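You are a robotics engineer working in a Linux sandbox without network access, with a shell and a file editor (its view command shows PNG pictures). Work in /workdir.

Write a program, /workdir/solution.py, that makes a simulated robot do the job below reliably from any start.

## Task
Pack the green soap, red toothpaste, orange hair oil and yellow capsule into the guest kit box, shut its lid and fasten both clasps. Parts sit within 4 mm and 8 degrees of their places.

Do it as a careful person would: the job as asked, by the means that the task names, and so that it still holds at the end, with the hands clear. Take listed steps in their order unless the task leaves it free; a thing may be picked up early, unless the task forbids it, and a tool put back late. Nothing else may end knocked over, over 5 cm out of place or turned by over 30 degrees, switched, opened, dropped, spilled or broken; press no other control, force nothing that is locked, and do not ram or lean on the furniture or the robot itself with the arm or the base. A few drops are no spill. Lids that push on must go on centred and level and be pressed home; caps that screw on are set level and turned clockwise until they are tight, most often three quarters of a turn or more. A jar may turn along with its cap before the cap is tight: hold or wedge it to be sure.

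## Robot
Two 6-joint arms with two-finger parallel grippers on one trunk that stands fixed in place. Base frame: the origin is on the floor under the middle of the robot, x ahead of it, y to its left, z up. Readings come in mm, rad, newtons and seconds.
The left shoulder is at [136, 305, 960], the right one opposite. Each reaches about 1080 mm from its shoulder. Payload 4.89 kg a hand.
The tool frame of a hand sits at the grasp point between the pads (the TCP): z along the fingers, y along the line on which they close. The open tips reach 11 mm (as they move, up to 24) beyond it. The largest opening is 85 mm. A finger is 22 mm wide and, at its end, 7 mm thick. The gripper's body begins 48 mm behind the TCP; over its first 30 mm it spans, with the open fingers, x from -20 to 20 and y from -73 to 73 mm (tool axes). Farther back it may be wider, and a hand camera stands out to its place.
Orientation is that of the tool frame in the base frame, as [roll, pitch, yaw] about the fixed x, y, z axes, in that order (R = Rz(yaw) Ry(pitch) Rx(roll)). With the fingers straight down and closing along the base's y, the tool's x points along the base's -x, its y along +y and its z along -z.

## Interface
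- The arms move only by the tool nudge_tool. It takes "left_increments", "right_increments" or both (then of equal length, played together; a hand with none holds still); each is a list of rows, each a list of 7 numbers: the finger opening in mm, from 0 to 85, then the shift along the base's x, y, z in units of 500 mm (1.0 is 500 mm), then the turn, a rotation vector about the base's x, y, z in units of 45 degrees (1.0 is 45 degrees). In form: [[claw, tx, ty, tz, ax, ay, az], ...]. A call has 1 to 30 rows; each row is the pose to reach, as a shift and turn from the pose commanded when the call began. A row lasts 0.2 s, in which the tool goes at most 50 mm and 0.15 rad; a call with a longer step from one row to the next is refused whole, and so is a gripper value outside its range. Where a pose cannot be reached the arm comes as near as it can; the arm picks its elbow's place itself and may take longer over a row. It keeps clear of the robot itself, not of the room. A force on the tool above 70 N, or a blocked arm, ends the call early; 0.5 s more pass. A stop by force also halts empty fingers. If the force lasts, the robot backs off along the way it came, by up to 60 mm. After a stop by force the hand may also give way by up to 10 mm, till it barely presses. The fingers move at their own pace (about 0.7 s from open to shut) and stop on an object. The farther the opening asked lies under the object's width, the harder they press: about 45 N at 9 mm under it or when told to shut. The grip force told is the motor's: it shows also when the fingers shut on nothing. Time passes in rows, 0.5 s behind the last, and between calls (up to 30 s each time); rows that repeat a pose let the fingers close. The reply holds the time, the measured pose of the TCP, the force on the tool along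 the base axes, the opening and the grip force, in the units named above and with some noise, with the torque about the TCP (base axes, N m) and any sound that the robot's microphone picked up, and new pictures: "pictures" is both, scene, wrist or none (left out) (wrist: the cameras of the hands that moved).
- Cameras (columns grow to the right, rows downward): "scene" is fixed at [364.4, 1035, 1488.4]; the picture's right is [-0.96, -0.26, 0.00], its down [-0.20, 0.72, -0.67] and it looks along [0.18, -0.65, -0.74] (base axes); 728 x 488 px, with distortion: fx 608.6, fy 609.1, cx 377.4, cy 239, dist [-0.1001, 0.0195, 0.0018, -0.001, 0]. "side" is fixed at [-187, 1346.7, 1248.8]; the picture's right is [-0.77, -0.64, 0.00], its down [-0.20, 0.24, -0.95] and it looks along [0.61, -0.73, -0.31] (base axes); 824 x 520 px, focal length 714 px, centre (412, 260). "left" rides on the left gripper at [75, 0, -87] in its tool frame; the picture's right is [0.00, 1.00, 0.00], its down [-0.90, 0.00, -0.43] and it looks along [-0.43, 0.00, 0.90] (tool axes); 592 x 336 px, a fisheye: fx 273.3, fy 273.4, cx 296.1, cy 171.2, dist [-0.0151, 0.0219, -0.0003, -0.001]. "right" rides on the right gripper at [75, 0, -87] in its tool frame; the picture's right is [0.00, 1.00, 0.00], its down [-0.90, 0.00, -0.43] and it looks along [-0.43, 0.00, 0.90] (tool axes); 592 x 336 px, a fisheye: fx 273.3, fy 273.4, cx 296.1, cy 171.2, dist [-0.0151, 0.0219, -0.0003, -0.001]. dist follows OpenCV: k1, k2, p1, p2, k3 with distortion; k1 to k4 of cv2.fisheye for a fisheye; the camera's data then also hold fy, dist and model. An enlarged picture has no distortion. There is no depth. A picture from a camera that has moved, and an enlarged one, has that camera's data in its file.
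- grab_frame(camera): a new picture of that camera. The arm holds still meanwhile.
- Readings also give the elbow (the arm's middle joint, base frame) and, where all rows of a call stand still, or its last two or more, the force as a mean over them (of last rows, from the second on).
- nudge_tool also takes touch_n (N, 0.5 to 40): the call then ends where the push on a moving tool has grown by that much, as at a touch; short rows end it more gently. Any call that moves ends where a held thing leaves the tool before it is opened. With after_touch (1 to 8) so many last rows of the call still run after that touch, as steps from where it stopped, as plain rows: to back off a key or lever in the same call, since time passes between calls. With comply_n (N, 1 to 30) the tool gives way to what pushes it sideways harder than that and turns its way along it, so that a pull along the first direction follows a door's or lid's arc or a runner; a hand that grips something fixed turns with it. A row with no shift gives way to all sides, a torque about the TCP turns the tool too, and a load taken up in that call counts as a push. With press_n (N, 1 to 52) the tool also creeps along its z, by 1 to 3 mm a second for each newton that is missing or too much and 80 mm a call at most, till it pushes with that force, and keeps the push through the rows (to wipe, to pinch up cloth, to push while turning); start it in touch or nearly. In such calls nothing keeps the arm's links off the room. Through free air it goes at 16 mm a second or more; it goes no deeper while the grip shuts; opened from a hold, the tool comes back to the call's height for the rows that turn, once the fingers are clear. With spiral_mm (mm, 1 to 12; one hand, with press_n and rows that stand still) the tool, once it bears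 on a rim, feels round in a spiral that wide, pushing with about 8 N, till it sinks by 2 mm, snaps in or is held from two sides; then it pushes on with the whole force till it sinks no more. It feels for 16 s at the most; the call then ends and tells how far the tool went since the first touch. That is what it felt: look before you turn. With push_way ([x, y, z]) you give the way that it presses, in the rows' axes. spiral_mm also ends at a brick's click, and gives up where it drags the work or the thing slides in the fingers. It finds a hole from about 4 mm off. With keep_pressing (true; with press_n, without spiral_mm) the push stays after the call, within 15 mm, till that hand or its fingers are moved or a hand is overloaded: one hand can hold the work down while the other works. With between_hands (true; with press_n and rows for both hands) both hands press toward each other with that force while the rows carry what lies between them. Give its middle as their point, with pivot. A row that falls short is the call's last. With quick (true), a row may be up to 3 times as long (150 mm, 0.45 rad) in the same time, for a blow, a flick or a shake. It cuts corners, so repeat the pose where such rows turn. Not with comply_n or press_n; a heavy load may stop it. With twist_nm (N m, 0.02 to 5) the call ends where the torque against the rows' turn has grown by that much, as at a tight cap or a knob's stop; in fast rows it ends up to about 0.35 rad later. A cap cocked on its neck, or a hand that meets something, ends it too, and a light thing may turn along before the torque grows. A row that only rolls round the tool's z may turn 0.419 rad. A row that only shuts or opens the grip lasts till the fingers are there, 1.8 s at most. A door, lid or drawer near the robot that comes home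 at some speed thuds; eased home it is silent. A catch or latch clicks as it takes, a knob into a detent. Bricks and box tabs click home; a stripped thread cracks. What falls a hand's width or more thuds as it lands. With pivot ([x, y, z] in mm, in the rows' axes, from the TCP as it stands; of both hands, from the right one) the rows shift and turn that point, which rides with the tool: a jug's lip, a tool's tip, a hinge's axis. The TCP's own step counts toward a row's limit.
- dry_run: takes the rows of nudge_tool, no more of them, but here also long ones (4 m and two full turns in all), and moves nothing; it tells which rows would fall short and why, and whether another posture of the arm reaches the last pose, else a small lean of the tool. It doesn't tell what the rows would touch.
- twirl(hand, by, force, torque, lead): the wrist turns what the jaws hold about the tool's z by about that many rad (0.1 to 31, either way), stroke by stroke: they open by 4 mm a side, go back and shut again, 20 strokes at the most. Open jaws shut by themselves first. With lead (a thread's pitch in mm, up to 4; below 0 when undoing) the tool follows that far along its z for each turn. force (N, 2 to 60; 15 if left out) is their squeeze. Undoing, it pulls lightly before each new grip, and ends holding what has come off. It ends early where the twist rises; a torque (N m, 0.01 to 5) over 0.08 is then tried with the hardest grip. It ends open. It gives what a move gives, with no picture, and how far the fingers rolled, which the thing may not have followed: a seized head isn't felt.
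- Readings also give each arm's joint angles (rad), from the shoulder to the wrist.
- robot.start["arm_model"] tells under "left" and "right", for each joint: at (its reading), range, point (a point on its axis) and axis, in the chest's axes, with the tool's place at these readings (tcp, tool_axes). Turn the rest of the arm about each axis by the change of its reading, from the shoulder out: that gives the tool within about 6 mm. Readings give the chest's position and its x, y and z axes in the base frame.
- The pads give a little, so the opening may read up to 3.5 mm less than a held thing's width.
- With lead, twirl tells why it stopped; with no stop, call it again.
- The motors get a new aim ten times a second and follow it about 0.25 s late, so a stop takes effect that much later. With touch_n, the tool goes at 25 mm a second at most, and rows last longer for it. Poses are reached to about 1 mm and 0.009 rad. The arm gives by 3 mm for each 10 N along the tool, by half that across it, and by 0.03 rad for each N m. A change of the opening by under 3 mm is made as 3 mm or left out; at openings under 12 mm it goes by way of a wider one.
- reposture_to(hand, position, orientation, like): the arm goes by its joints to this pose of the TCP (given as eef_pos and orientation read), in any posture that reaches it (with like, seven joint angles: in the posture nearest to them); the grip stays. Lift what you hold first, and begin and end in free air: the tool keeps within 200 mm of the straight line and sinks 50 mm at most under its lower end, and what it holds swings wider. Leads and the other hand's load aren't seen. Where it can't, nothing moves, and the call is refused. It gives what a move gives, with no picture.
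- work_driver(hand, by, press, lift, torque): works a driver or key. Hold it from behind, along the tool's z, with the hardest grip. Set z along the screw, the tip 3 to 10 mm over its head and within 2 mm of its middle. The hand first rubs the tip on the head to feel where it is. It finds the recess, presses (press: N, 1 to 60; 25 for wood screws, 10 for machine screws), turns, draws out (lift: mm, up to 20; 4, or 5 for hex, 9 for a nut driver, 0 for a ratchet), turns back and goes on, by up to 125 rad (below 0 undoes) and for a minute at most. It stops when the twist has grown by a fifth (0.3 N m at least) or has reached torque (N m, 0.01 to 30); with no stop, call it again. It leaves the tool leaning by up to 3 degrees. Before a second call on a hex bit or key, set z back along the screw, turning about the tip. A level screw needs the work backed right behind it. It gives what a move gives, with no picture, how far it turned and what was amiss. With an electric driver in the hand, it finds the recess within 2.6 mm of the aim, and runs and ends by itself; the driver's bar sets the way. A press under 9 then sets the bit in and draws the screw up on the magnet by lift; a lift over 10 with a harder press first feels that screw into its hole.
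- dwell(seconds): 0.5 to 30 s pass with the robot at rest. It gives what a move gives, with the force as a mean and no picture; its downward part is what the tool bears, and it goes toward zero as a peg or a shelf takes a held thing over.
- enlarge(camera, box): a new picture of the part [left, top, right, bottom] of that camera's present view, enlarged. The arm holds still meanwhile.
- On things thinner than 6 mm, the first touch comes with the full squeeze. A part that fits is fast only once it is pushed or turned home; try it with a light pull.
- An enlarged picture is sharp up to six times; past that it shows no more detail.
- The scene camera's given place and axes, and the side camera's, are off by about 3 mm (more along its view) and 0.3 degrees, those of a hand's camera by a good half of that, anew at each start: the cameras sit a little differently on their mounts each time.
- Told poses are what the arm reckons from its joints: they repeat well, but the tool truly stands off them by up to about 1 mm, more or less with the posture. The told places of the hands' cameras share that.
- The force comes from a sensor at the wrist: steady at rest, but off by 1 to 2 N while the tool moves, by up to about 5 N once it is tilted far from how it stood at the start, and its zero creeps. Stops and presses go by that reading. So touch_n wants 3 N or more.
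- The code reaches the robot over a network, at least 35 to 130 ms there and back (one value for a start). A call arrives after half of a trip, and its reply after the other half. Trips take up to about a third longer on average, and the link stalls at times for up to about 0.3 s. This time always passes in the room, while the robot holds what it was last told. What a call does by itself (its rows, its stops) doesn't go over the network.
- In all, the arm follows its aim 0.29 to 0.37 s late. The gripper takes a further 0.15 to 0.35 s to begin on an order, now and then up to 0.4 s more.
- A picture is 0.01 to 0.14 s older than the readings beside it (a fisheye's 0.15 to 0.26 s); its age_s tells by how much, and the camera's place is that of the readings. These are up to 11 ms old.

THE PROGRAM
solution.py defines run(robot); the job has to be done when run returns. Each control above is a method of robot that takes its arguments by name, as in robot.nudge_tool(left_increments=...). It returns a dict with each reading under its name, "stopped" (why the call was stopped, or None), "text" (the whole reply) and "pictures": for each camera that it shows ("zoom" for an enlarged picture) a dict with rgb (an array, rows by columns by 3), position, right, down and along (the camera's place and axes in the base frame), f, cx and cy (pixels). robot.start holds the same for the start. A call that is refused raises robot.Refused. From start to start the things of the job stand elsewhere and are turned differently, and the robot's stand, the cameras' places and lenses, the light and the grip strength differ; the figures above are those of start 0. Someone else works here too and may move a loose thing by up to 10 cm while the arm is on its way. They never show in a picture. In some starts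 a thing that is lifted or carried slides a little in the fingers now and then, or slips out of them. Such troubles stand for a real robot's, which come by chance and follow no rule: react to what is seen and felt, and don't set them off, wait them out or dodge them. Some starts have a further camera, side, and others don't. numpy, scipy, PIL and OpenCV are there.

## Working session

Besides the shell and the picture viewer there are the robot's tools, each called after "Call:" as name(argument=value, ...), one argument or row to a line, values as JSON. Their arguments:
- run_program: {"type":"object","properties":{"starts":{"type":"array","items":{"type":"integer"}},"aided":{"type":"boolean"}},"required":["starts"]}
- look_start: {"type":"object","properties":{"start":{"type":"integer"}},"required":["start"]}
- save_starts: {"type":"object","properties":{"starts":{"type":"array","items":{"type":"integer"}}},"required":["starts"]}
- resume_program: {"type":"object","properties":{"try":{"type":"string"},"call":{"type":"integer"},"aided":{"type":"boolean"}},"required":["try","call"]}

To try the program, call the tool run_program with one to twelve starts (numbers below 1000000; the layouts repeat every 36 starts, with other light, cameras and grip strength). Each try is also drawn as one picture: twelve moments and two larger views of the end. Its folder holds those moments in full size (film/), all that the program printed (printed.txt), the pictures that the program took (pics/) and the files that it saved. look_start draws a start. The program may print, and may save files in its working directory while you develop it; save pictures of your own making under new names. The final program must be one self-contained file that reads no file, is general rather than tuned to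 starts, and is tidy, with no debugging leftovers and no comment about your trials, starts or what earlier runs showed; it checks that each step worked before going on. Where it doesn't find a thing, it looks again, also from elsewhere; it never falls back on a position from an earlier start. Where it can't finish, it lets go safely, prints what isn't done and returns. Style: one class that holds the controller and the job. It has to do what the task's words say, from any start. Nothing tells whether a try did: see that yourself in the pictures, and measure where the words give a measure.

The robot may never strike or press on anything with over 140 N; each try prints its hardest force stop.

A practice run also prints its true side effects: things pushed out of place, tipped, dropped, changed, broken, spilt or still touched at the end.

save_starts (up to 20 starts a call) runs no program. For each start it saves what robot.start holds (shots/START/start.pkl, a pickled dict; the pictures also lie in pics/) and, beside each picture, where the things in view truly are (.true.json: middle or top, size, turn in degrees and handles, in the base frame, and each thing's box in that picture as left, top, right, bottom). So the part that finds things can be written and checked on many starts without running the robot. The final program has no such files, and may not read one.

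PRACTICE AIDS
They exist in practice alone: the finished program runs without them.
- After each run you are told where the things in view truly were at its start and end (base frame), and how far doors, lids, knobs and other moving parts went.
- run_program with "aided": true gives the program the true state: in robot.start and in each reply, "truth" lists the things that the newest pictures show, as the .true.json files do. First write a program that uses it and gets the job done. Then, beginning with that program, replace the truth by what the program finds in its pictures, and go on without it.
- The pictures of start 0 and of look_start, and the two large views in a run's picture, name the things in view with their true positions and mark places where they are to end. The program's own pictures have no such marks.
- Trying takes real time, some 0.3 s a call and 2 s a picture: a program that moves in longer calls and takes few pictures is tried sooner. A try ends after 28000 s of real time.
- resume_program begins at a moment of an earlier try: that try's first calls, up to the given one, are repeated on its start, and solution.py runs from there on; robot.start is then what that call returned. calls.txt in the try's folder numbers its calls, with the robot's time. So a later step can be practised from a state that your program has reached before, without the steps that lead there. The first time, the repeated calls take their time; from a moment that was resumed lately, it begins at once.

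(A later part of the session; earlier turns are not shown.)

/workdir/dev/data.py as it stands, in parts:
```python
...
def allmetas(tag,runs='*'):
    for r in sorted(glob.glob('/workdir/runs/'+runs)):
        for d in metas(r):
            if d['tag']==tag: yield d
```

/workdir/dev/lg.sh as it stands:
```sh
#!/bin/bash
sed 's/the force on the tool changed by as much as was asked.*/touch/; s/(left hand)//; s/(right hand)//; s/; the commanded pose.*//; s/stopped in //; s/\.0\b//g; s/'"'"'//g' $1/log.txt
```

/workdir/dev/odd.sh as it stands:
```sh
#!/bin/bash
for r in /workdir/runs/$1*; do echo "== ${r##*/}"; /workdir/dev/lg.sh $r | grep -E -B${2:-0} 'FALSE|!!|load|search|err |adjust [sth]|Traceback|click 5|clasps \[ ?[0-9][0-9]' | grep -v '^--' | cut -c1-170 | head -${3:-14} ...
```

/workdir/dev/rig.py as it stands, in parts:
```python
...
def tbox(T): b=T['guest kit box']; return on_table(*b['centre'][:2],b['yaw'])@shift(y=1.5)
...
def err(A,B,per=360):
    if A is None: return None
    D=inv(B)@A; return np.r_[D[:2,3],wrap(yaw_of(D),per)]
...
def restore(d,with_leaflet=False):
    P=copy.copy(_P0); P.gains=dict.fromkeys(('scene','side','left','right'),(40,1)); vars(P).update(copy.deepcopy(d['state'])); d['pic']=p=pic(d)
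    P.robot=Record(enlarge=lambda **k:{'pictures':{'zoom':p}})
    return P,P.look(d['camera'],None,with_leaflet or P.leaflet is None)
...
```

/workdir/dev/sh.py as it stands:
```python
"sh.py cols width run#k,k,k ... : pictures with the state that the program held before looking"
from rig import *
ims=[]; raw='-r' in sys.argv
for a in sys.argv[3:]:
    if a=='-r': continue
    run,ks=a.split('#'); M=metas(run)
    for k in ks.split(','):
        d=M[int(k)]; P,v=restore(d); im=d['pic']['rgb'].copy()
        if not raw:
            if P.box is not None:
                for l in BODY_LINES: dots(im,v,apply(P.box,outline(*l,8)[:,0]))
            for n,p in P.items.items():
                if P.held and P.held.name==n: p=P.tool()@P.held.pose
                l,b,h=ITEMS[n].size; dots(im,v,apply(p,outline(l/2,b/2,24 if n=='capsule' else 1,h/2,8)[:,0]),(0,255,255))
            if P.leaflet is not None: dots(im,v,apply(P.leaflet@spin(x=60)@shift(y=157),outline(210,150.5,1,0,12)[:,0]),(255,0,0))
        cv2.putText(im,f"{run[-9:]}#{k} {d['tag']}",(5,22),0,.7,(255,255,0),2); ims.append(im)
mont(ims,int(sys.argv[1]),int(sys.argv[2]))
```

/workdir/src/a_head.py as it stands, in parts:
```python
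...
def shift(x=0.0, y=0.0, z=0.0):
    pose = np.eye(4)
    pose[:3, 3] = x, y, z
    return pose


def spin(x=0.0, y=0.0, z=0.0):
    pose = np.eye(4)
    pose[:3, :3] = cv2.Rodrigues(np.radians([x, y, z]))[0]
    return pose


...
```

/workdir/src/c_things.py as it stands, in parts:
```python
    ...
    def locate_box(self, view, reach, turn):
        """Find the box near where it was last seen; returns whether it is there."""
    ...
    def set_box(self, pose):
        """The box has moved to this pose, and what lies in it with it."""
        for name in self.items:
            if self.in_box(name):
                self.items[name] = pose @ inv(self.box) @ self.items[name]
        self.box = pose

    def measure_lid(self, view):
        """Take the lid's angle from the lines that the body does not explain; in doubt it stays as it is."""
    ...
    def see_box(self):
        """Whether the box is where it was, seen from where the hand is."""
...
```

Call:
run_program(
  starts=[116,117,118,119,120,121,122,123,124,125,126,127],
  aided=true,
)

```text
start 116: the program ran to its end; ended at 341 s after 173 calls; force stops 0; side effects: none; picture: runs/018_start116/film.png
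truly, at the start (base frame, mm): guest kit box middle [732.0, 130.0, 756.0], turned -144.0 degrees; red toothpaste carton middle [797.0, 284.0, 749.0], turned -137.0 degrees; green wrapped soap middle [915.0, 176.0, 748.0], turned 47.0 degrees; yellow coffee capsule middle [595.0, -167.0, 753.0], turned 169.0 degrees; orange hair oil bottle middle [623.0, -20.0, 748.0], turned 177.0 degrees; leaflet middle [871.0, -144.0, 873.0], turned -132.0 degrees; guest box lid middle [733.0, 129.0, 780.0], turned to -0.0 degrees (shut 0.0, open 170.0)
truly, at the end (base frame, mm): guest kit box middle [739.0, 126.0, 756.0], turned -146.0 degrees; red toothpaste carton middle [728.0, 155.0, 753.0], turned -146.0 degrees; green wrapped soap middle [761.0, 136.0, 752.0], turned 35.0 degrees; yellow coffee capsule middle [711.0, 85.0, 757.0], turned -102.0 degrees; orange hair oil bottle middle [750.0, 138.0, 768.0], turned -146.0 degrees
truly, parts that move: guest box lid turns from 0 (shut) to 170 (open) degrees: -0 at the start, -0 to 125.4 on the way, -0 at the end; left clasp turns from 0 (shut) to 95 (open) degrees: 95 at the start, -0 to 95 on the way, -0 at the end; right clasp turns from 0 (shut) to 95 (open) degrees: 95 at the start, -0 to 95 on the way, -0 at the end
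The guest kit is packed and fastened.

start 117: the program ran to its end; ended at 285 s after 155 calls; force stops 0; side effects: none; picture: runs/018_start117/film.png
truly, at the start (base frame, mm): guest kit box middle [739.0, 218.0, 756.0], turned 13.0 degrees; red toothpaste carton middle [925.0, 186.0, 749.0], turned -111.0 degrees; green wrapped soap middle [800.0, 48.0, 748.0], turned -141.0 degrees; yellow coffee capsule middle [719.0, -2.0, 753.0], turned -141.0 degrees; orange hair oil bottle middle [512.0, 33.0, 748.0], turned 12.0 degrees; guest box lid middle [738.0, 219.0, 780.0], turned to -0.0 degrees (shut 0.0, open 170.0)
truly, at the end (base frame, mm): guest kit box middle [738.0, 221.0, 756.0], turned 12.0 degrees; red toothpaste carton middle [735.0, 191.0, 753.0], turned -168.0 degrees; green wrapped soap middle [711.0, 220.0, 752.0], turned -167.0 degrees; yellow coffee capsule middle [778.0, 249.0, 757.0], turned -78.0 degrees; orange hair oil bottle middle [721.0, 216.0, 768.0], turned 13.0 degrees
truly, parts that move: guest box lid turns from 0 (shut) to 170 (open) degrees: -0 at the start, -0 to 123.6 on the way, -0 at the end; right clasp turns from 0 (shut) to 95 (open) degrees: 95 at the start, -0 to 95 on the way, -0 at the end; left clasp turns from 0 (shut) to 95 (open) degrees: 95 at the start, -0 to 95 on the way, -0 at the end
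The guest kit is packed and fastened.

start 118: the program ran to its end; ended at 333 s after 180 calls; force stops 0; side effects: none; picture: runs/018_start118/film.png
truly, at the start (base frame, mm): guest kit box middle [674.0, -10.0, 756.0], turned -29.0 degrees; red toothpaste carton middle [736.0, 201.0, 749.0], turned 85.0 degrees; green wrapped soap middle [822.0, 88.0, 748.0], turned 5.0 degrees; yellow coffee capsule middle [616.0, -112.0, 753.0], turned -34.0 degrees; orange hair oil bottle middle [479.0, -63.0, 748.0], turned 130.0 degrees; leaflet middle [807.0, -182.0, 873.0], turned -134.0 degrees; guest box lid middle [675.0, -9.0, 780.0], turned to -0.0 degrees (shut 0.0, open 170.0)
truly, at the end (base frame, mm): guest kit box middle [674.0, -10.0, 756.0], turned -29.0 degrees; red toothpaste carton middle [654.0, -33.0, 753.0], turned 152.0 degrees; green wrapped soap middle [654.0, 6.0, 752.0], turned 151.0 degrees; yellow coffee capsule middle [722.0, -15.0, 757.0], turned -12.0 degrees; orange hair oil bottle middle [658.0, -4.0, 768.0], turned -29.0 degrees
truly, parts that move: guest box lid turns from 0 (shut) to 170 (open) degrees: -0 at the start, -0 to 124.4 on the way, -0 at the end; right clasp turns from 0 (shut) to 95 (open) degrees: 95 at the start, -0 to 95 on the way, -0 at the end; left clasp turns from 0 (shut) to 95 (open) degrees: 95 at the start, -0 to 95 on the way, -0 at the end
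The guest kit is packed and fastened.

start 119: the program ran to its end; ended at 335 s after 173 calls; force stops 0; side effects: none; picture: runs/018_start119/film.png
truly, at the start (base frame, mm): guest kit box middle [620.0, -600.0, 756.0], turned -179.0 degrees; red toothpaste carton middle [608.0, -413.0, 749.0], turned 55.0 degrees; green wrapped soap middle [771.0, -403.0, 748.0], turned -17.0 degrees; yellow coffee capsule middle [358.0, -411.0, 753.0], turned 120.0 degrees; orange hair oil bottle middle [371.0, -595.0, 748.0], turned 15.0 degrees; guest box lid middle [620.0, -602.0, 780.0], turned to -0.0 degrees (shut 0.0, open 170.0); leaflet middle [583.0, -779.0, 873.0], turned 179.0 degrees
truly, at the end (base frame, mm): guest kit box middle [623.0, -594.0, 756.0], turned 179.0 degrees; red toothpaste carton middle [631.0, -565.0, 753.0], turned 0.0 degrees; green wrapped soap middle [648.0, -600.0, 752.0], turned 0.0 degrees; yellow coffee capsule middle [578.0, -612.0, 757.0], turned 166.0 degrees; orange hair oil bottle middle [639.0, -591.0, 768.0], turned 180.0 degrees; right clasp middle [581.0, -546.0, 766.0], turned to -0.0 degrees (shut 0.0, open 95.0); ink pad middle [550.0, 580.0, 748.0], turned -90.0 degrees; packing slip pad middle [360.0, 650.0, 744.0], turned -94.0 degrees; guest box lid middle [623.0, -596.0, 780.0], turned to -0.0 degrees (shut 0.0, open 170.0)
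truly, parts that move: guest box lid turns from 0 (shut) to 170 (open) degrees: -0 at the start, -0 to 125.5 on the way, -0 at the end; left clasp turns from 0 (shut) to 95 (open) degrees: 95 at the start, -0 to 95 on the way, -0 at the end; right clasp turns from 0 (shut) to 95 (open) degrees: 95 at the start, -0 to 95 on the way, -0 at the end
The guest kit is packed and fastened.

start 120: the program ran to its end; ended at 329 s after 178 calls; force stops 0; side effects: none; picture: runs/018_start120/film.png
truly, at the start (base frame, mm): guest kit box middle [696.0, 89.0, 756.0], turned -88.0 degrees; red toothpaste carton middle [821.0, 23.0, 749.0], turned -153.0 degrees; green wrapped soap middle [949.0, 142.0, 748.0], turned -110.0 degrees; yellow coffee capsule middle [482.0, -24.0, 753.0], turned -6.0 degrees; orange hair oil bottle middle [593.0, -195.0, 748.0], turned 155.0 degrees; guest box lid middle [698.0, 89.0, 780.0], turned to -0.0 degrees (shut 0.0, open 170.0); leaflet middle [876.0, -154.0, 873.0], turned -135.0 degrees
truly, at the end (base frame, mm): guest kit box middle [698.0, 89.0, 756.0], turned -87.0 degrees; red toothpaste carton middle [668.0, 95.0, 753.0], turned -87.0 degrees; green wrapped soap middle [703.0, 114.0, 752.0], turned -86.0 degrees; yellow coffee capsule middle [719.0, 46.0, 757.0], turned -40.0 degrees; orange hair oil bottle middle [695.0, 106.0, 768.0], turned -87.0 degrees
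truly, parts that move: guest box lid turns from 0 (shut) to 170 (open) degrees: -0 at the start, -0 to 125.9 on the way, -0 at the end; right clasp turns from 0 (shut) to 95 (open) degrees: 95 at the start, -0 to 95 on the way, -0 at the end; left clasp turns from 0 (shut) to 95 (open) degrees: 95 at the start, -0 to 95 on the way, -0 at the end
The guest kit is packed and fastened.

start 121: the program ran to its end; ended at 300 s after 162 calls; force stops 0; side effects: none; picture: runs/018_start121/film.png
truly, at the start (base frame, mm): guest kit box middle [817.0, 103.0, 756.0], turned -49.0 degrees; red toothpaste carton middle [756.0, 242.0, 749.0], turned -135.0 degrees; green wrapped soap middle [900.0, 235.0, 748.0], turned 2.0 degrees; yellow coffee capsule middle [684.0, -60.0, 753.0], turned -68.0 degrees; orange hair oil bottle middle [649.0, 48.0, 748.0], turned 59.0 degrees; leaflet middle [927.0, -78.0, 873.0], turned -136.0 degrees; guest box lid middle [818.0, 104.0, 780.0], turned to -0.0 degrees (shut 0.0, open 170.0)
truly, at the end (base frame, mm): guest kit box middle [820.0, 103.0, 756.0], turned -49.0 degrees; red toothpaste carton middle [794.0, 90.0, 753.0], turned 132.0 degrees; green wrapped soap middle [806.0, 126.0, 752.0], turned -49.0 degrees; yellow coffee capsule middle [863.0, 82.0, 757.0], turned -66.0 degrees; orange hair oil bottle middle [806.0, 114.0, 768.0], turned -48.0 degrees
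truly, parts that move: guest box lid turns from 0 (shut) to 170 (open) degrees: -0 at the start, -0 to 125.2 on the way, -0 at the end; right clasp turns from 0 (shut) to 95 (open) degrees: 95 at the start, -0 to 95 on the way, -0 at the end; left clasp turns from 0 (shut) to 95 (open) degrees: 95 at the start, -0 to 95 on the way, -0 at the end
The guest kit is packed and fastened.

start 122: the program ran to its end; ended at 370 s after 189 calls; force stops 0; side effects: none; picture: runs/018_start122/film.png
truly, at the start (base frame, mm): guest kit box middle [556.0, 46.0, 756.0], turned -65.0 degrees; red toothpaste carton middle [811.0, 313.0, 749.0], turned -36.0 degrees; green wrapped soap middle [783.0, 97.0, 748.0], turned -178.0 degrees; yellow coffee capsule middle [447.0, -44.0, 753.0], turned -132.0 degrees; orange hair oil bottle middle [650.0, -41.0, 748.0], turned -148.0 degrees; leaflet middle [845.0, -99.0, 873.0], turned -136.0 degrees; right clasp middle [522.0, -16.0, 780.0], turned to 95.0 degrees (shut 0.0, open 95.0); left clasp middle [486.0, 60.0, 780.0], turned to 95.0 degrees (shut 0.0, open 95.0); guest box lid middle [557.0, 47.0, 780.0], turned to -0.0 degrees (shut 0.0, open 170.0)
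truly, at the end (base frame, mm): guest kit box middle [566.0, 50.0, 756.0], turned -65.0 degrees; red toothpaste carton middle [536.0, 44.0, 753.0], turned -65.0 degrees; green wrapped soap middle [559.0, 75.0, 752.0], turned -65.0 degrees; yellow coffee capsule middle [602.0, 17.0, 757.0], turned -149.0 degrees; orange hair oil bottle middle [555.0, 64.0, 768.0], turned -65.0 degrees
truly, parts that move: right clasp turns from 0 (shut) to 95 (open) degrees: 95 at the start, -0 to 95 on the way, -0 at the end; left clasp turns from 0 (shut) to 95 (open) degrees: 95 at the start, -0 to 95 on the way, -0 at the end; guest box lid turns from 0 (shut) to 170 (open) degrees: -0 at the start, -0 to 125.6 on the way, -0 at the end
fasten_clasps: a clasp is still open
The guest kit is packed and fastened.

start 123: the program ran to its end; ended at 359 s after 196 calls; force stops 0; side effects: none; picture: runs/018_start123/film.png
truly, at the start (base frame, mm): guest kit box middle [714.0, -10.0, 756.0], turned 63.0 degrees; red toothpaste carton middle [791.0, 119.0, 749.0], turned -59.0 degrees; green wrapped soap middle [965.0, 164.0, 748.0], turned 13.0 degrees; yellow coffee capsule middle [587.0, -143.0, 753.0], turned -75.0 degrees; orange hair oil bottle middle [555.0, 66.0, 748.0], turned 51.0 degrees; leaflet middle [847.0, -138.0, 873.0], turned -133.0 degrees; guest box lid middle [712.0, -9.0, 780.0], turned to -0.0 degrees (shut 0.0, open 170.0)
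truly, at the end (base frame, mm): guest kit box middle [706.0, -6.0, 756.0], turned 62.0 degrees; red toothpaste carton middle [729.0, -26.0, 753.0], turned -118.0 degrees; green wrapped soap middle [691.0, -26.0, 752.0], turned 63.0 degrees; yellow coffee capsule middle [711.0, 42.0, 757.0], turned -141.0 degrees; orange hair oil bottle middle [701.0, -22.0, 768.0], turned 62.0 degrees
truly, parts that move: guest box lid turns from 0 (shut) to 170 (open) degrees: -0 at the start, -0 to 124.5 on the way, -0 at the end; right clasp turns from 0 (shut) to 95 (open) degrees: 95 at the start, -0 to 95 on the way, -0 at the end; left clasp turns from 0 (shut) to 95 (open) degrees: 95 at the start, -0 to 95 on the way, -0 at the end
The guest kit is packed and fastened.

start 124: the program ran to its end; ended at 347 s after 197 calls; force stops 0; side effects: none; picture: runs/018_start124/film.png
truly, at the start (base frame, mm): guest kit box middle [671.0, 160.0, 756.0], turned 66.0 degrees; red toothpaste carton middle [731.0, 371.0, 749.0], turned -133.0 degrees; green wrapped soap middle [817.0, 254.0, 748.0], turned 58.0 degrees; yellow coffee capsule middle [493.0, 108.0, 753.0], turned 49.0 degrees; orange hair oil bottle middle [482.0, -17.0, 748.0], turned -160.0 degrees; leaflet middle [813.0, -52.0, 873.0], turned -132.0 degrees; guest box lid middle [670.0, 161.0, 780.0], turned to -0.0 degrees (shut 0.0, open 170.0)
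truly, at the end (base frame, mm): guest kit box middle [670.0, 164.0, 756.0], turned 66.0 degrees; red toothpaste carton middle [694.0, 146.0, 753.0], turned -113.0 degrees; green wrapped soap middle [653.0, 143.0, 752.0], turned 67.0 degrees; yellow coffee capsule middle [670.0, 214.0, 757.0], turned -11.0 degrees; orange hair oil bottle middle [664.0, 147.0, 768.0], turned 67.0 degrees
truly, parts that move: guest box lid turns from 0 (shut) to 170 (open) degrees: -0 at the start, -0 to 124.9 on the way, -0 at the end; left clasp turns from 0 (shut) to 95 (open) degrees: 95 at the start, -0 to 95 on the way, -0 at the end; right clasp turns from 0 (shut) to 95 (open) degrees: 95 at the start, -0 to 95 on the way, -0 at the end
shut_lid: the box is not where it was seen
The guest kit is packed and fastened.

start 125: the program ran to its end; ended at 358 s after 187 calls; force stops 0; side effects: none; picture: runs/018_start125/film.png
truly, at the start (base frame, mm): guest kit box middle [661.0, -75.0, 756.0], turned -168.0 degrees; red toothpaste carton middle [863.0, 287.0, 749.0], turned -25.0 degrees; green wrapped soap middle [1009.0, 177.0, 748.0], turned 131.0 degrees; yellow coffee capsule middle [690.0, 199.0, 753.0], turned -54.0 degrees; orange hair oil bottle middle [759.0, 147.0, 748.0], turned -144.0 degrees; guest box lid middle [661.0, -77.0, 780.0], turned to -0.0 degrees (shut 0.0, open 170.0); leaflet middle [895.0, -124.0, 873.0], turned -137.0 degrees
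truly, at the end (base frame, mm): guest kit box middle [668.0, -74.0, 756.0], turned -169.0 degrees; red toothpaste carton middle [670.0, -43.0, 753.0], turned 11.0 degrees; green wrapped soap middle [693.0, -74.0, 752.0], turned -170.0 degrees; yellow coffee capsule middle [627.0, -102.0, 757.0], turned 9.0 degrees; orange hair oil bottle middle [683.0, -68.0, 768.0], turned -170.0 degrees
truly, parts that move: guest box lid turns from 0 (shut) to 170 (open) degrees: -0 at the start, -0 to 125.9 on the way, -0 at the end; left clasp turns from 0 (shut) to 95 (open) degrees: 95 at the start, -0 to 95 on the way, -0 at the end; right clasp turns from 0 (shut) to 95 (open) degrees: 95 at the start, -0 to 95 on the way, -0 at the end
The guest kit is packed and fastened.

start 126: the program ran to its end; ended at 296 s after 164 calls; force stops 0; side effects: none; picture: runs/018_start126/film.png
truly, at the start (base frame, mm): guest kit box middle [620.0, -586.0, 756.0], turned -107.0 degrees; red toothpaste carton middle [658.0, -405.0, 749.0], turned 28.0 degrees; green wrapped soap middle [864.0, -478.0, 748.0], turned 98.0 degrees; yellow coffee capsule middle [377.0, -573.0, 753.0], turned 30.0 degrees; orange hair oil bottle middle [518.0, -390.0, 748.0], turned -26.0 degrees; right clasp middle [554.0, -609.0, 780.0], turned to 95.0 degrees (shut 0.0, open 95.0); left clasp middle [578.0, -529.0, 780.0], turned to 95.0 degrees (shut 0.0, open 95.0); guest box lid middle [622.0, -586.0, 780.0], turned to -0.0 degrees (shut 0.0, open 170.0); leaflet middle [610.0, -779.0, 873.0], turned 180.0 degrees
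truly, at the end (base frame, mm): guest kit box middle [630.0, -585.0, 756.0], turned -107.0 degrees; red toothpaste carton middle [604.0, -568.0, 753.0], turned 73.0 degrees; green wrapped soap middle [642.0, -563.0, 752.0], turned 73.0 degrees; yellow coffee capsule middle [634.0, -633.0, 757.0], turned -23.0 degrees; orange hair oil bottle middle [631.0, -568.0, 768.0], turned -107.0 degrees; left clasp middle [596.0, -531.0, 766.0], turned to -0.0 degrees (shut 0.0, open 95.0); packing slip pad middle [410.0, 650.0, 744.0], turned -94.0 degrees; right clasp middle [572.0, -611.0, 766.0], turned to -0.0 degrees (shut 0.0, open 95.0); ink pad middle [600.0, 580.0, 748.0], turned -90.0 degrees; guest box lid middle [631.0, -585.0, 780.0], turned to -0.0 degrees (shut 0.0, open 170.0)
truly, parts that move: right clasp turns from 0 (shut) to 95 (open) degrees: 95 at the start, -0 to 95 on the way, -0 at the end; left clasp turns from 0 (shut) to 95 (open) degrees: 95 at the start, -0 to 95 on the way, -0 at the end; guest box lid turns from 0 (shut) to 170 (open) degrees: -0 at the start, -0 to 125.6 on the way, -0 at the end
The guest kit is packed and fastened.

start 127: the program ran to its end; ended at 315 s after 168 calls; force stops 0; side effects: none; picture: runs/018_start127/film.png
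truly, at the start (base frame, mm): guest kit box middle [523.0, 77.0, 756.0], turned -97.0 degrees; red toothpaste carton middle [707.0, 247.0, 749.0], turned -118.0 degrees; green wrapped soap middle [845.0, 271.0, 748.0], turned 62.0 degrees; yellow coffee capsule middle [705.0, 89.0, 753.0], turned 127.0 degrees; orange hair oil bottle middle [474.0, -84.0, 748.0], turned 115.0 degrees; leaflet middle [866.0, -81.0, 873.0], turned -135.0 degrees; guest box lid middle [525.0, 77.0, 780.0], turned to -0.0 degrees (shut 0.0, open 170.0); right clasp middle [462.0, 42.0, 780.0], turned to 95.0 degrees (shut 0.0, open 95.0); left clasp middle [471.0, 125.0, 780.0], turned to 95.0 degrees (shut 0.0, open 95.0)
truly, at the end (base frame, mm): guest kit box middle [528.0, 78.0, 756.0], turned -96.0 degrees; red toothpaste carton middle [499.0, 90.0, 753.0], turned -96.0 degrees; green wrapped soap middle [535.0, 102.0, 752.0], turned 84.0 degrees; yellow coffee capsule middle [543.0, 32.0, 757.0], turned 88.0 degrees; orange hair oil bottle middle [527.0, 96.0, 768.0], turned -96.0 degrees
truly, parts that move: guest box lid turns from 0 (shut) to 170 (open) degrees: -0 at the start, -0 to 124.7 on the way, -0 at the end; right clasp turns from 0 (shut) to 95 (open) degrees: 95 at the start, -0 to 95 on the way, -0 at the end; left clasp turns from 0 (shut) to 95 (open) degrees: 95 at the start, -0 to 95 on the way, -0 at the end
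The guest kit is packed and fastened.
```

```bash
cd /workdir && dev/odd.sh 018; ls runs/018_start127; cat runs/018_start127/printed.txt | head -5
```

```text
== 018_start116
     301.8 err [-0.9  1.1 -4.3] F [-0.4 -0.7 23.9] w 64.4
     303.9 err [ 0.1 -0.8 -0.5] F [-2.1  1.1 27.1] w 62.4
     click 59 7
== 018_start117
== 018_start118
     130.2 err [ 0.8 -0.3 -1.1] F [0.3 0.2 2.1] w 39.6 row 5 : touch
== 018_start119
     65 err [-0.  -0.1 -0.1] F [-3.6 -1.6 -5.3] w 30
     66.8 err [ 0.2 -0.3 -0.4] F [-3.8 -1.8 -5.9] w 30
     69.3 err [ 0.  -0.1 -0.1] F [-3.7 -1.8 -5.2] w 12.8
     238.1 err [-0.1 -0.1  1. ] F [-3.9 -1.4 -5.5] w 30
     239.4 err [-0.2 -0.1  0. ] F [-4.6 -1.8 -5.6] w 30
== 018_start120
     125.4 err [-0.4 -0.  -0.4] F [-1.1 -0.4 -0.3] w 40.8 row 5 : touch
     312.5 err [-0.7  0.4 -2.8] F [-3.9  1.7 20.9] w 67.7
     click 59 5
== 018_start121
== 018_start122
     318.5 err [-0.7  0.1 -2.8] F [-4.3 -2.1 23.4] w 67.6
     320.2 err [1.  0.3 0. ] F [-5.  -3.7 23.1] w 67.6
     321.9 err [-1.2  0.  -2.7] F [-5.8 -1.4 29.4] w 67.2
     323.6 err [0.5 0.5 0.1] F [-6.3 -3.4 29.6] w 67.2
  #37 clasps [47. 52.  3.] [-0, 45.6]
== 018_start123
     143.3 err [-0.1 -0.3  1.5] F [-0.2  0.3  0.3] w 50.5
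     187.5 err [-0.   0.4 -0. ] F [0.8 0.1 1.1] w 44.9 row 5 : touch
     260.4 err [-0.4 -0.4 -2.1] F [ 0.3 -0.3  5.4] w 12.9
     264.2 err [-0.2  0.6  1.5] F [-1.3 -0.4  0.8] w 30
  #34 see_box FALSE
     288.6 err [0.  0.  0.4] F [ 0.1 -0.2  0.8] w 30 heard: thud
== 018_start124
     130.7 err [ 1.1  0.6 -4.3] F [ 0.7 -0.5  0.8] w 43.5 row 5 : touch
     131.9 err [ 0.3  0.6 -4.1] F [ 0.1  0.1 -0.3] w 43.5 row 2 : touch
     133.2 err [ 0.3  0.6 -4.1] F [ 0.5 -0.1  0.1] w 43.5 row 3 : touch
adjust soap l t 139
     228.7 err [-0.6  0.9 -1.8] F [ 1.8 -0.6  2.9] w 12.8
     232.4 err [ 0.2 -0.7  1.5] F [ 0.2 -0.2 -2.1] w 29.6
  #31 see_box FALSE
  #33 see_box FALSE
  #34 locate_box FALSE
  #37 see_box FALSE
  #39 see_box FALSE
  !! swing the box is not where it was seen # 40
  #42 see_box FALSE
  #43 locate_box FALSE
== 018_start125
     179.2 err [ -0.3   0.7 -18.8] F [-0.1 -0.2 -0.6] w 44.7 row 4 : touch
     181.5 err [-0.1 -0.1 -1.8] F [-0.3  0.   1.3] w 44.7 row 7 : touch
     182.4 err [ 0.  -0.1 -1.9] F [-0.6  0.6  4.6] w 44.7
     186.1 err [ 0.2 -0.2  1.8] F [-0.2 -0.6 -0.5] w 48.1
     241.2 err [ 0.3  0.5 -0.6] F [-0.7  0.   0.9] w 27.3 row 2 : touch
     324.8 err [-0.4  0.7 -2.8] F [ 1.   3.8 21.4] w 67.1
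     click 59 4
== 018_start126
     88.9 err [-0.  -0.1 -0.8] F [ 0.1 -0.7  1.7] w 40.5 row 5 : touch
     131.9 err [ 0.2 -0.6 -1.2] F [-0.1 -0.2  2.1] w 44.9 row 5 : touch
  #35 see_box FALSE
== 018_start127
     158.6 err [ 0.5  0.2 -3.7] F [0.5 0.2 0.6] w 43.9 row 5 : touch
     159.7 err [ 0.   0.4 -3.7] F [0.6 0.4 0.8] w 43.9 row 2 : touch
     160.9 err [ 0.1  0.3 -3.8] F [0.7 0.1 0.6] w 43.9 row 2 : touch
     239.7 err [-0.3  0.4 -1.7] F [0.  0.7 2.6] w 13
calls.txt
film
film.png
log.txt
meta.pkl
pics
printed.txt
solution.py
The guest kit is packed and fastened.
```

```bash
cd /workdir && dev/lg.sh runs/018_start124 | cut -c1-200 | sed -n '12,60p'; dev/lg.sh runs/018_start122 | cut -c1-200 | tail -22; cd dev; python sh.py 4 400 '018_start124#30,31,32,33,34,35,37,43'
```

```text
adjust capsule l t 92
  #17 box [666.2 163.3] 66 lid 122.5 (E[0.1 1.6 0.4] lid 124.3) c[0.9 1.  0.  0. ](T[1.5 2.2 0.5] tilt 0)
pack soap l t 110
     130.7 err [ 1.1  0.6 -4.3] F [ 0.7 -0.5  0.8] w 43.5 row 5 : touch
     131.9 err [ 0.3  0.6 -4.1] F [ 0.1  0.1 -0.3] w 43.5 row 2 : touch
     133.2 err [ 0.3  0.6 -4.1] F [ 0.5 -0.1  0.1] w 43.5 row 3 : touch
  #20 box [666.6 163.7] 66 lid 123 (E[-0.4  1.   0.2] lid 124.4) s[-1.2  2.1  0.  -0.1](T[-1.3  2.5  0.5] tilt 0)
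adjust soap l t 139
  #21 box [666.5 163.9] 66 lid 123.5 (E[-0.2  1.2  0.3] lid 124.5) s[0.2 0.5 0.  0.2](T[-0.5  0.7  0.5] tilt 0)
pack toothpaste l t 155
  #24 box [666.4 163.4] 66 lid 123 (E[-0.7  1.1  0.2] lid 124.5) t[ 1.2 -0.5  0.   0.8](T[ 1.7 -0.3  0.5] tilt 0)
pack hair oil l t 182
  #28 box [666.9 163.4] 66 lid 123 (E[-0.4  0.6  0.2] lid 124.5) h[-0.2  0.   0.  -0.1](T[-0.1  0.2  0.5] tilt 0)
swing -42 65 l t 213
     228.7 err [-0.6  0.9 -1.8] F [ 1.8 -0.6  2.9] w 12.8
     232.4 err [ 0.2 -0.7  1.5] F [ 0.2 -0.2 -2.1] w 29.6
  #30 box [664.8 163.9] 66 lid 63.5 (E[0.1 5.3 0.2] lid 67.9)
swing 42 0 l t 236
  #31 see_box FALSE
  #32 box [665.1 163.9] 66 lid 64.5 (E[ 0.3  5.1 -0.2] lid 67.9)
  #33 see_box FALSE
  #34 locate_box FALSE
  #36 box [664.7 164. ] 66 lid 63.5 (E[0.2 5.5 0.3] lid 67.9)
  #37 see_box FALSE
  #38 box [664.9 163.8] 66 lid 64 (E[0.1 5.2 0.3] lid 67.9)
  #39 see_box FALSE
  #40 box [665.2 163.7] 66 lid 64 (E[0.1 4.9 0.3] lid 67.9)
  !! swing the box is not where it was seen # 40
let_go l t 262
review l t 264
survey [] l t 264
  #40 survey leaflet [737.  14.] -132 [2.2 2.7 0.4]
  #41 box [664.9 164.1] 66 lid 64 (E[0.3 5.3 0.2] lid 67.9)
swing 42 0 l t 266
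  #42 see_box FALSE
  #43 locate_box FALSE
  #45 box [663.2 164.9] 66 lid 62 (E[0.4 7.2 0.4] lid 67.9)
     292.4 err [-0.1  0.   0.5] F [-0.3 -0.4 -0.2] w 30.1 heard: thud
  #47 box [663.9 165.3] 66 lid 0 (E[-0.5  0.6  0.2] lid -0)
fasten 42 l t 296
     click 63 3
fasten -42 l t 318
     click 63 2
  #50 box [667.4 164.4] 67 lid 0 (E[-0.7  1.   0.5] lid -0)
  #51 clasps [4. 4. 1.] [-0, -0]
  #52 clasps [ 2. -0.  7.] [-0, -0]
swing 42 0 l t 256
  #32 box [556.1  49.5] -65 lid 0 (E[-0.9  0.2  0.1] lid -0)
fasten 42 l t 279
     click 63 1
fasten -42 l t 301
     318.5 err [-0.7  0.1 -2.8] F [-4.3 -2.1 23.4] w 67.6
     320.2 err [1.  0.3 0. ] F [-5.  -3.7 23.1] w 67.6
     321.9 err [-1.2  0.  -2.7] F [-5.8 -1.4 29.4] w 67.2
     323.6 err [0.5 0.5 0.1] F [-6.3 -3.4 29.6] w 67.2
  #35 box [564.8  52. ] -65 lid 0 (E[-1.4  0.1 -0. ] lid -0)
  #36 clasps [-1. -0. -2.] [-0, 45.6]
  #37 clasps [47. 52.  3.] [-0, 45.6]
let_go l t 334
review l t 336
survey [] l t 336
  #37 survey leaflet [773. -25.] -136 [ 0.4 -0.5  0.4]
  #38 box [564.8  51.7] -65 lid 0 (E[-1.2 -0.1 -0. ] lid -0)
fasten -42 l t 338
     click 63 5
  #40 box [567.   51.4] -65 lid 0 (E[-0.9 -0.   0. ] lid -0)
  #41 clasps [-1. -1. -1.] [-0, -0]
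  #42 clasps [-1. -1. -1.] [-0, -0]
```

View /workdir/dev/a.png

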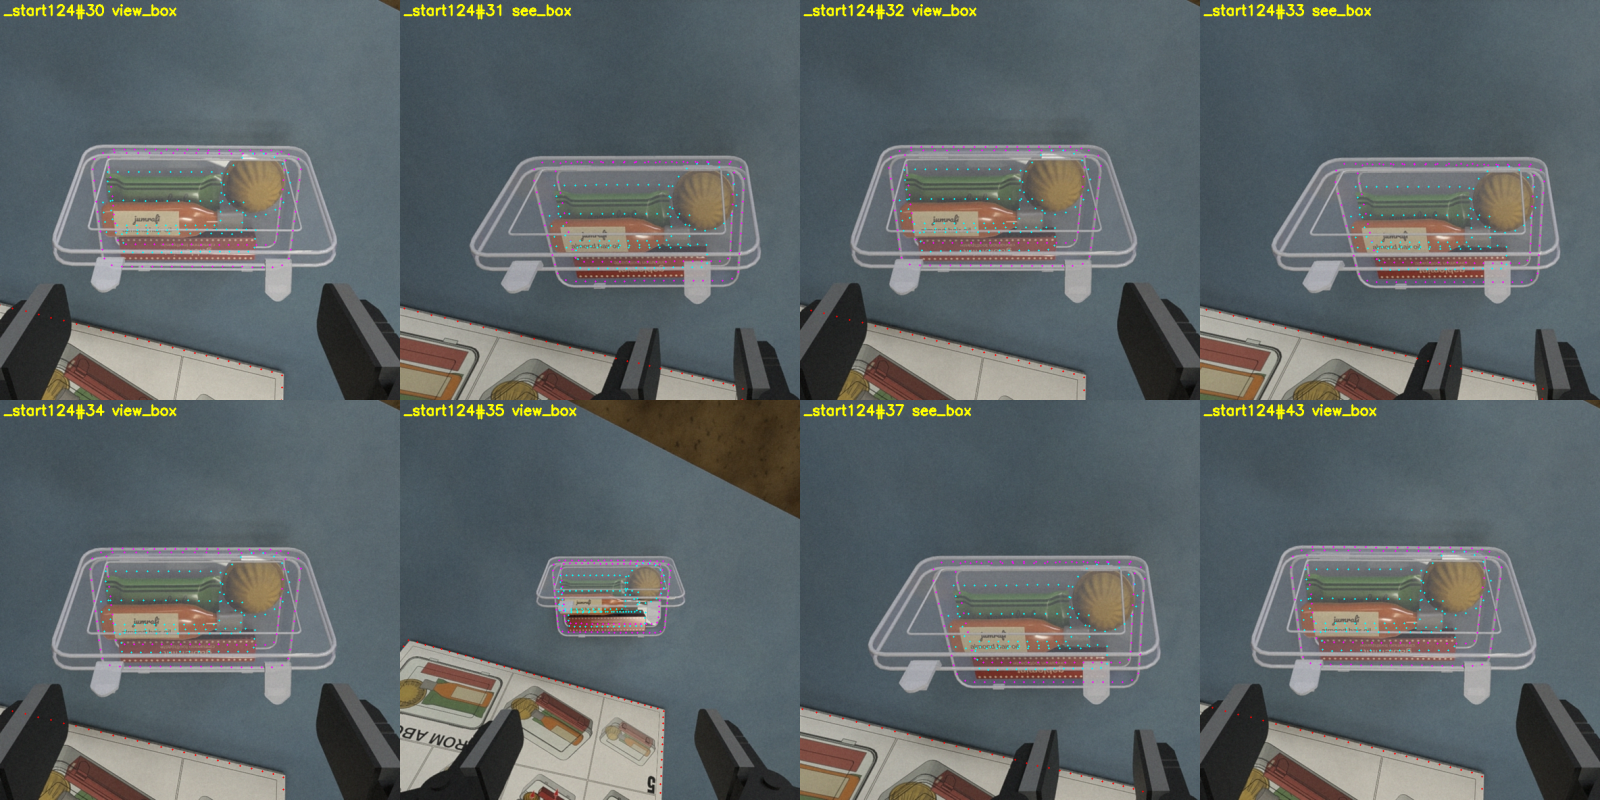

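```bash
cd /workdir && cat dev/t9.py; cp -r src /tmp/src_018
```

```text
from rig import *
S=[]
for d in allmetas('view_box',sys.argv[1]):
    P,v=restore(d); T=d['truth']
    f=P.fit; R=[]
    P.fit=lambda *a,**k:(R.append(f(*a,**k)),R[-1])[1]
    ok=P.locate_box(v,28,9); e=err(P.box,tbox(T)) if T else np.zeros(3); sh=[round(float(r.share),2) for r in R]
    if not ok or (norm(e)>2 and P.hand in P.mount_error) or max(sh)<.55: print(d['file'],ok,e,sh,'lid',P.lid)
for d in allmetas('see_box',sys.argv[1]):
    P,v=restore(d); T=d['truth']
    if P.held and P.held.name=='hair oil':
        f=P.fit; R=[]
        P.fit=lambda *a,**k:(R.append(f(*a,**k)),R[-1])[1]
        t=(inv(P.tool()@P.held.pose)@titem(T,'hair oil'))[:3,3]; P.see_load(v); print(d['file'],R[0].state,round(R[0].share,2),R[0].doubt,t)
for d in allmetas('see_item',sys.argv[1]):
    P,v=restore(d); T=d['truth']; n='hair oil'
    if norm(P.items[n][:2,3]-P.tool()[:2,3])<20: print(d['file'],P.locate_item(v,n),err(P.items[n],titem(T,n)))
```

```bash
cd /workdir && cat > dev/t16.py <<'E'
"box replay: t16.py RUNGLOB [jitter mm]"
from rig import *
J=float(sys.argv[2]) if sys.argv[2:] else 0; rng=np.random.default_rng(0); res={}; t0=time.time()
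for tag in ('view_box','see_box'):
  for d in allmetas(tag,sys.argv[1]):
    T=d['truth']; st=d['state']
    if not T or st['hand'] not in st['mount_error']: continue
    P,v=restore(d); tl=T['guest box lid']['now']; key=(tag,'held' if P.held else int(round(tl/62)))
    if tag=='see_box' and J: continue
    if tag=='see_box' and norm(err(P.box,tbox(T)))>3: continue
    f=P.fit; R=[]; P.fit=lambda *a,**k:(R.append(f(*a,**k)),R[-1])[1]
    if tag=='view_box':
        P.set_box(P.box@shift(*rng.uniform(-J,J,2))@spin(z=rng.uniform(-J,J)/3)); ok=P.locate_box(v,28,9)
        if hasattr(P,'measure_lid'): P.measure_lid(v)
        e=np.r_[err(P.box,tbox(T)),P.lid-tl]
    else:
        g=P.fit_box; G=[]; P.fit_box=lambda *a,**k:(G.append(g(*a,**k)),G[-1])[1]
        ok=P.see_box(); R=R[-1:]; p=G[0] if not hasattr(G[0],'pose') else G[0].pose; e=np.r_[err(p,tbox(T)),0] if p is not None else np.zeros(4)
    sh=max(r.share for r in R); res.setdefault(key,[]).append(np.r_[e,sh,ok])
    if not ok or norm(e[:3])>2.5 or abs(e[3])>3: print(d['file'],key,ok,e,[round(float(r.share),2) for r in R])
for k,e in sorted(res.items(),key=str): e=np.array(e); print(k,len(e),'fail',(e[:,5]==0).sum(),'rms',np.sqrt((e[:,:4]**2).mean(0)).round(2).tolist(),'share',np.percentile(e[:,4],[0,10,50]).round(2).tolist())
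print(time.time()-t0)
E
cd dev; python t16.py '01[678]*'
```

```text
018_start123#33 ('view_box', 1) True [ 0.4  4.8  0.2 -3.8] [0.49, 0.54, 0.54]
018_start124#30 ('view_box', 1) True [ 0.1  5.3  0.2 -4.4] [0.57, 0.58, 0.58]
018_start124#32 ('view_box', 1) True [ 0.3  5.1 -0.2 -3.4] [0.55, 0.55, 0.55]
018_start124#34 ('view_box', 1) False [ 0.3  5.1 -0.2 -3.9] [0.4, 0.4, 0.4]
018_start124#36 ('view_box', 1) True [ 0.2  5.5  0.3 -4.4] [0.54, 0.59, 0.58]
018_start124#38 ('view_box', 1) True [ 0.1  5.2  0.3 -3.9] [0.41, 0.41, 0.41]
018_start124#40 ('view_box', 1) True [ 0.1  4.9  0.3 -3.9] [0.4, 0.4, 0.4]
018_start124#41 ('view_box', 1) True [ 0.3  5.3  0.2 -3.9] [0.58, 0.58, 0.58]
018_start124#43 ('view_box', 1) False [ 0.3  5.3  0.2 -3.9] [0.39, 0.39, 0.39]
018_start124#45 ('view_box', 1) True [ 0.4  7.2  0.4 -5.9] [0.5, 0.6, 0.61]Traceback (most recent call last):
  File "/workdir/dev/t16.py", line 18, in <module>
    ok=P.see_box(); R=R[-1:]; p=G[0] if not hasattr(G[0],'pose') else G[0].pose; e=np.r_[err(p,tbox(T)),0] if p is not None else np.zeros(4)
  File "<string>", line 937, in see_box
  File "<string>", line 929, in see_load
RuntimeError: the hair oil has slid in the fingers
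```

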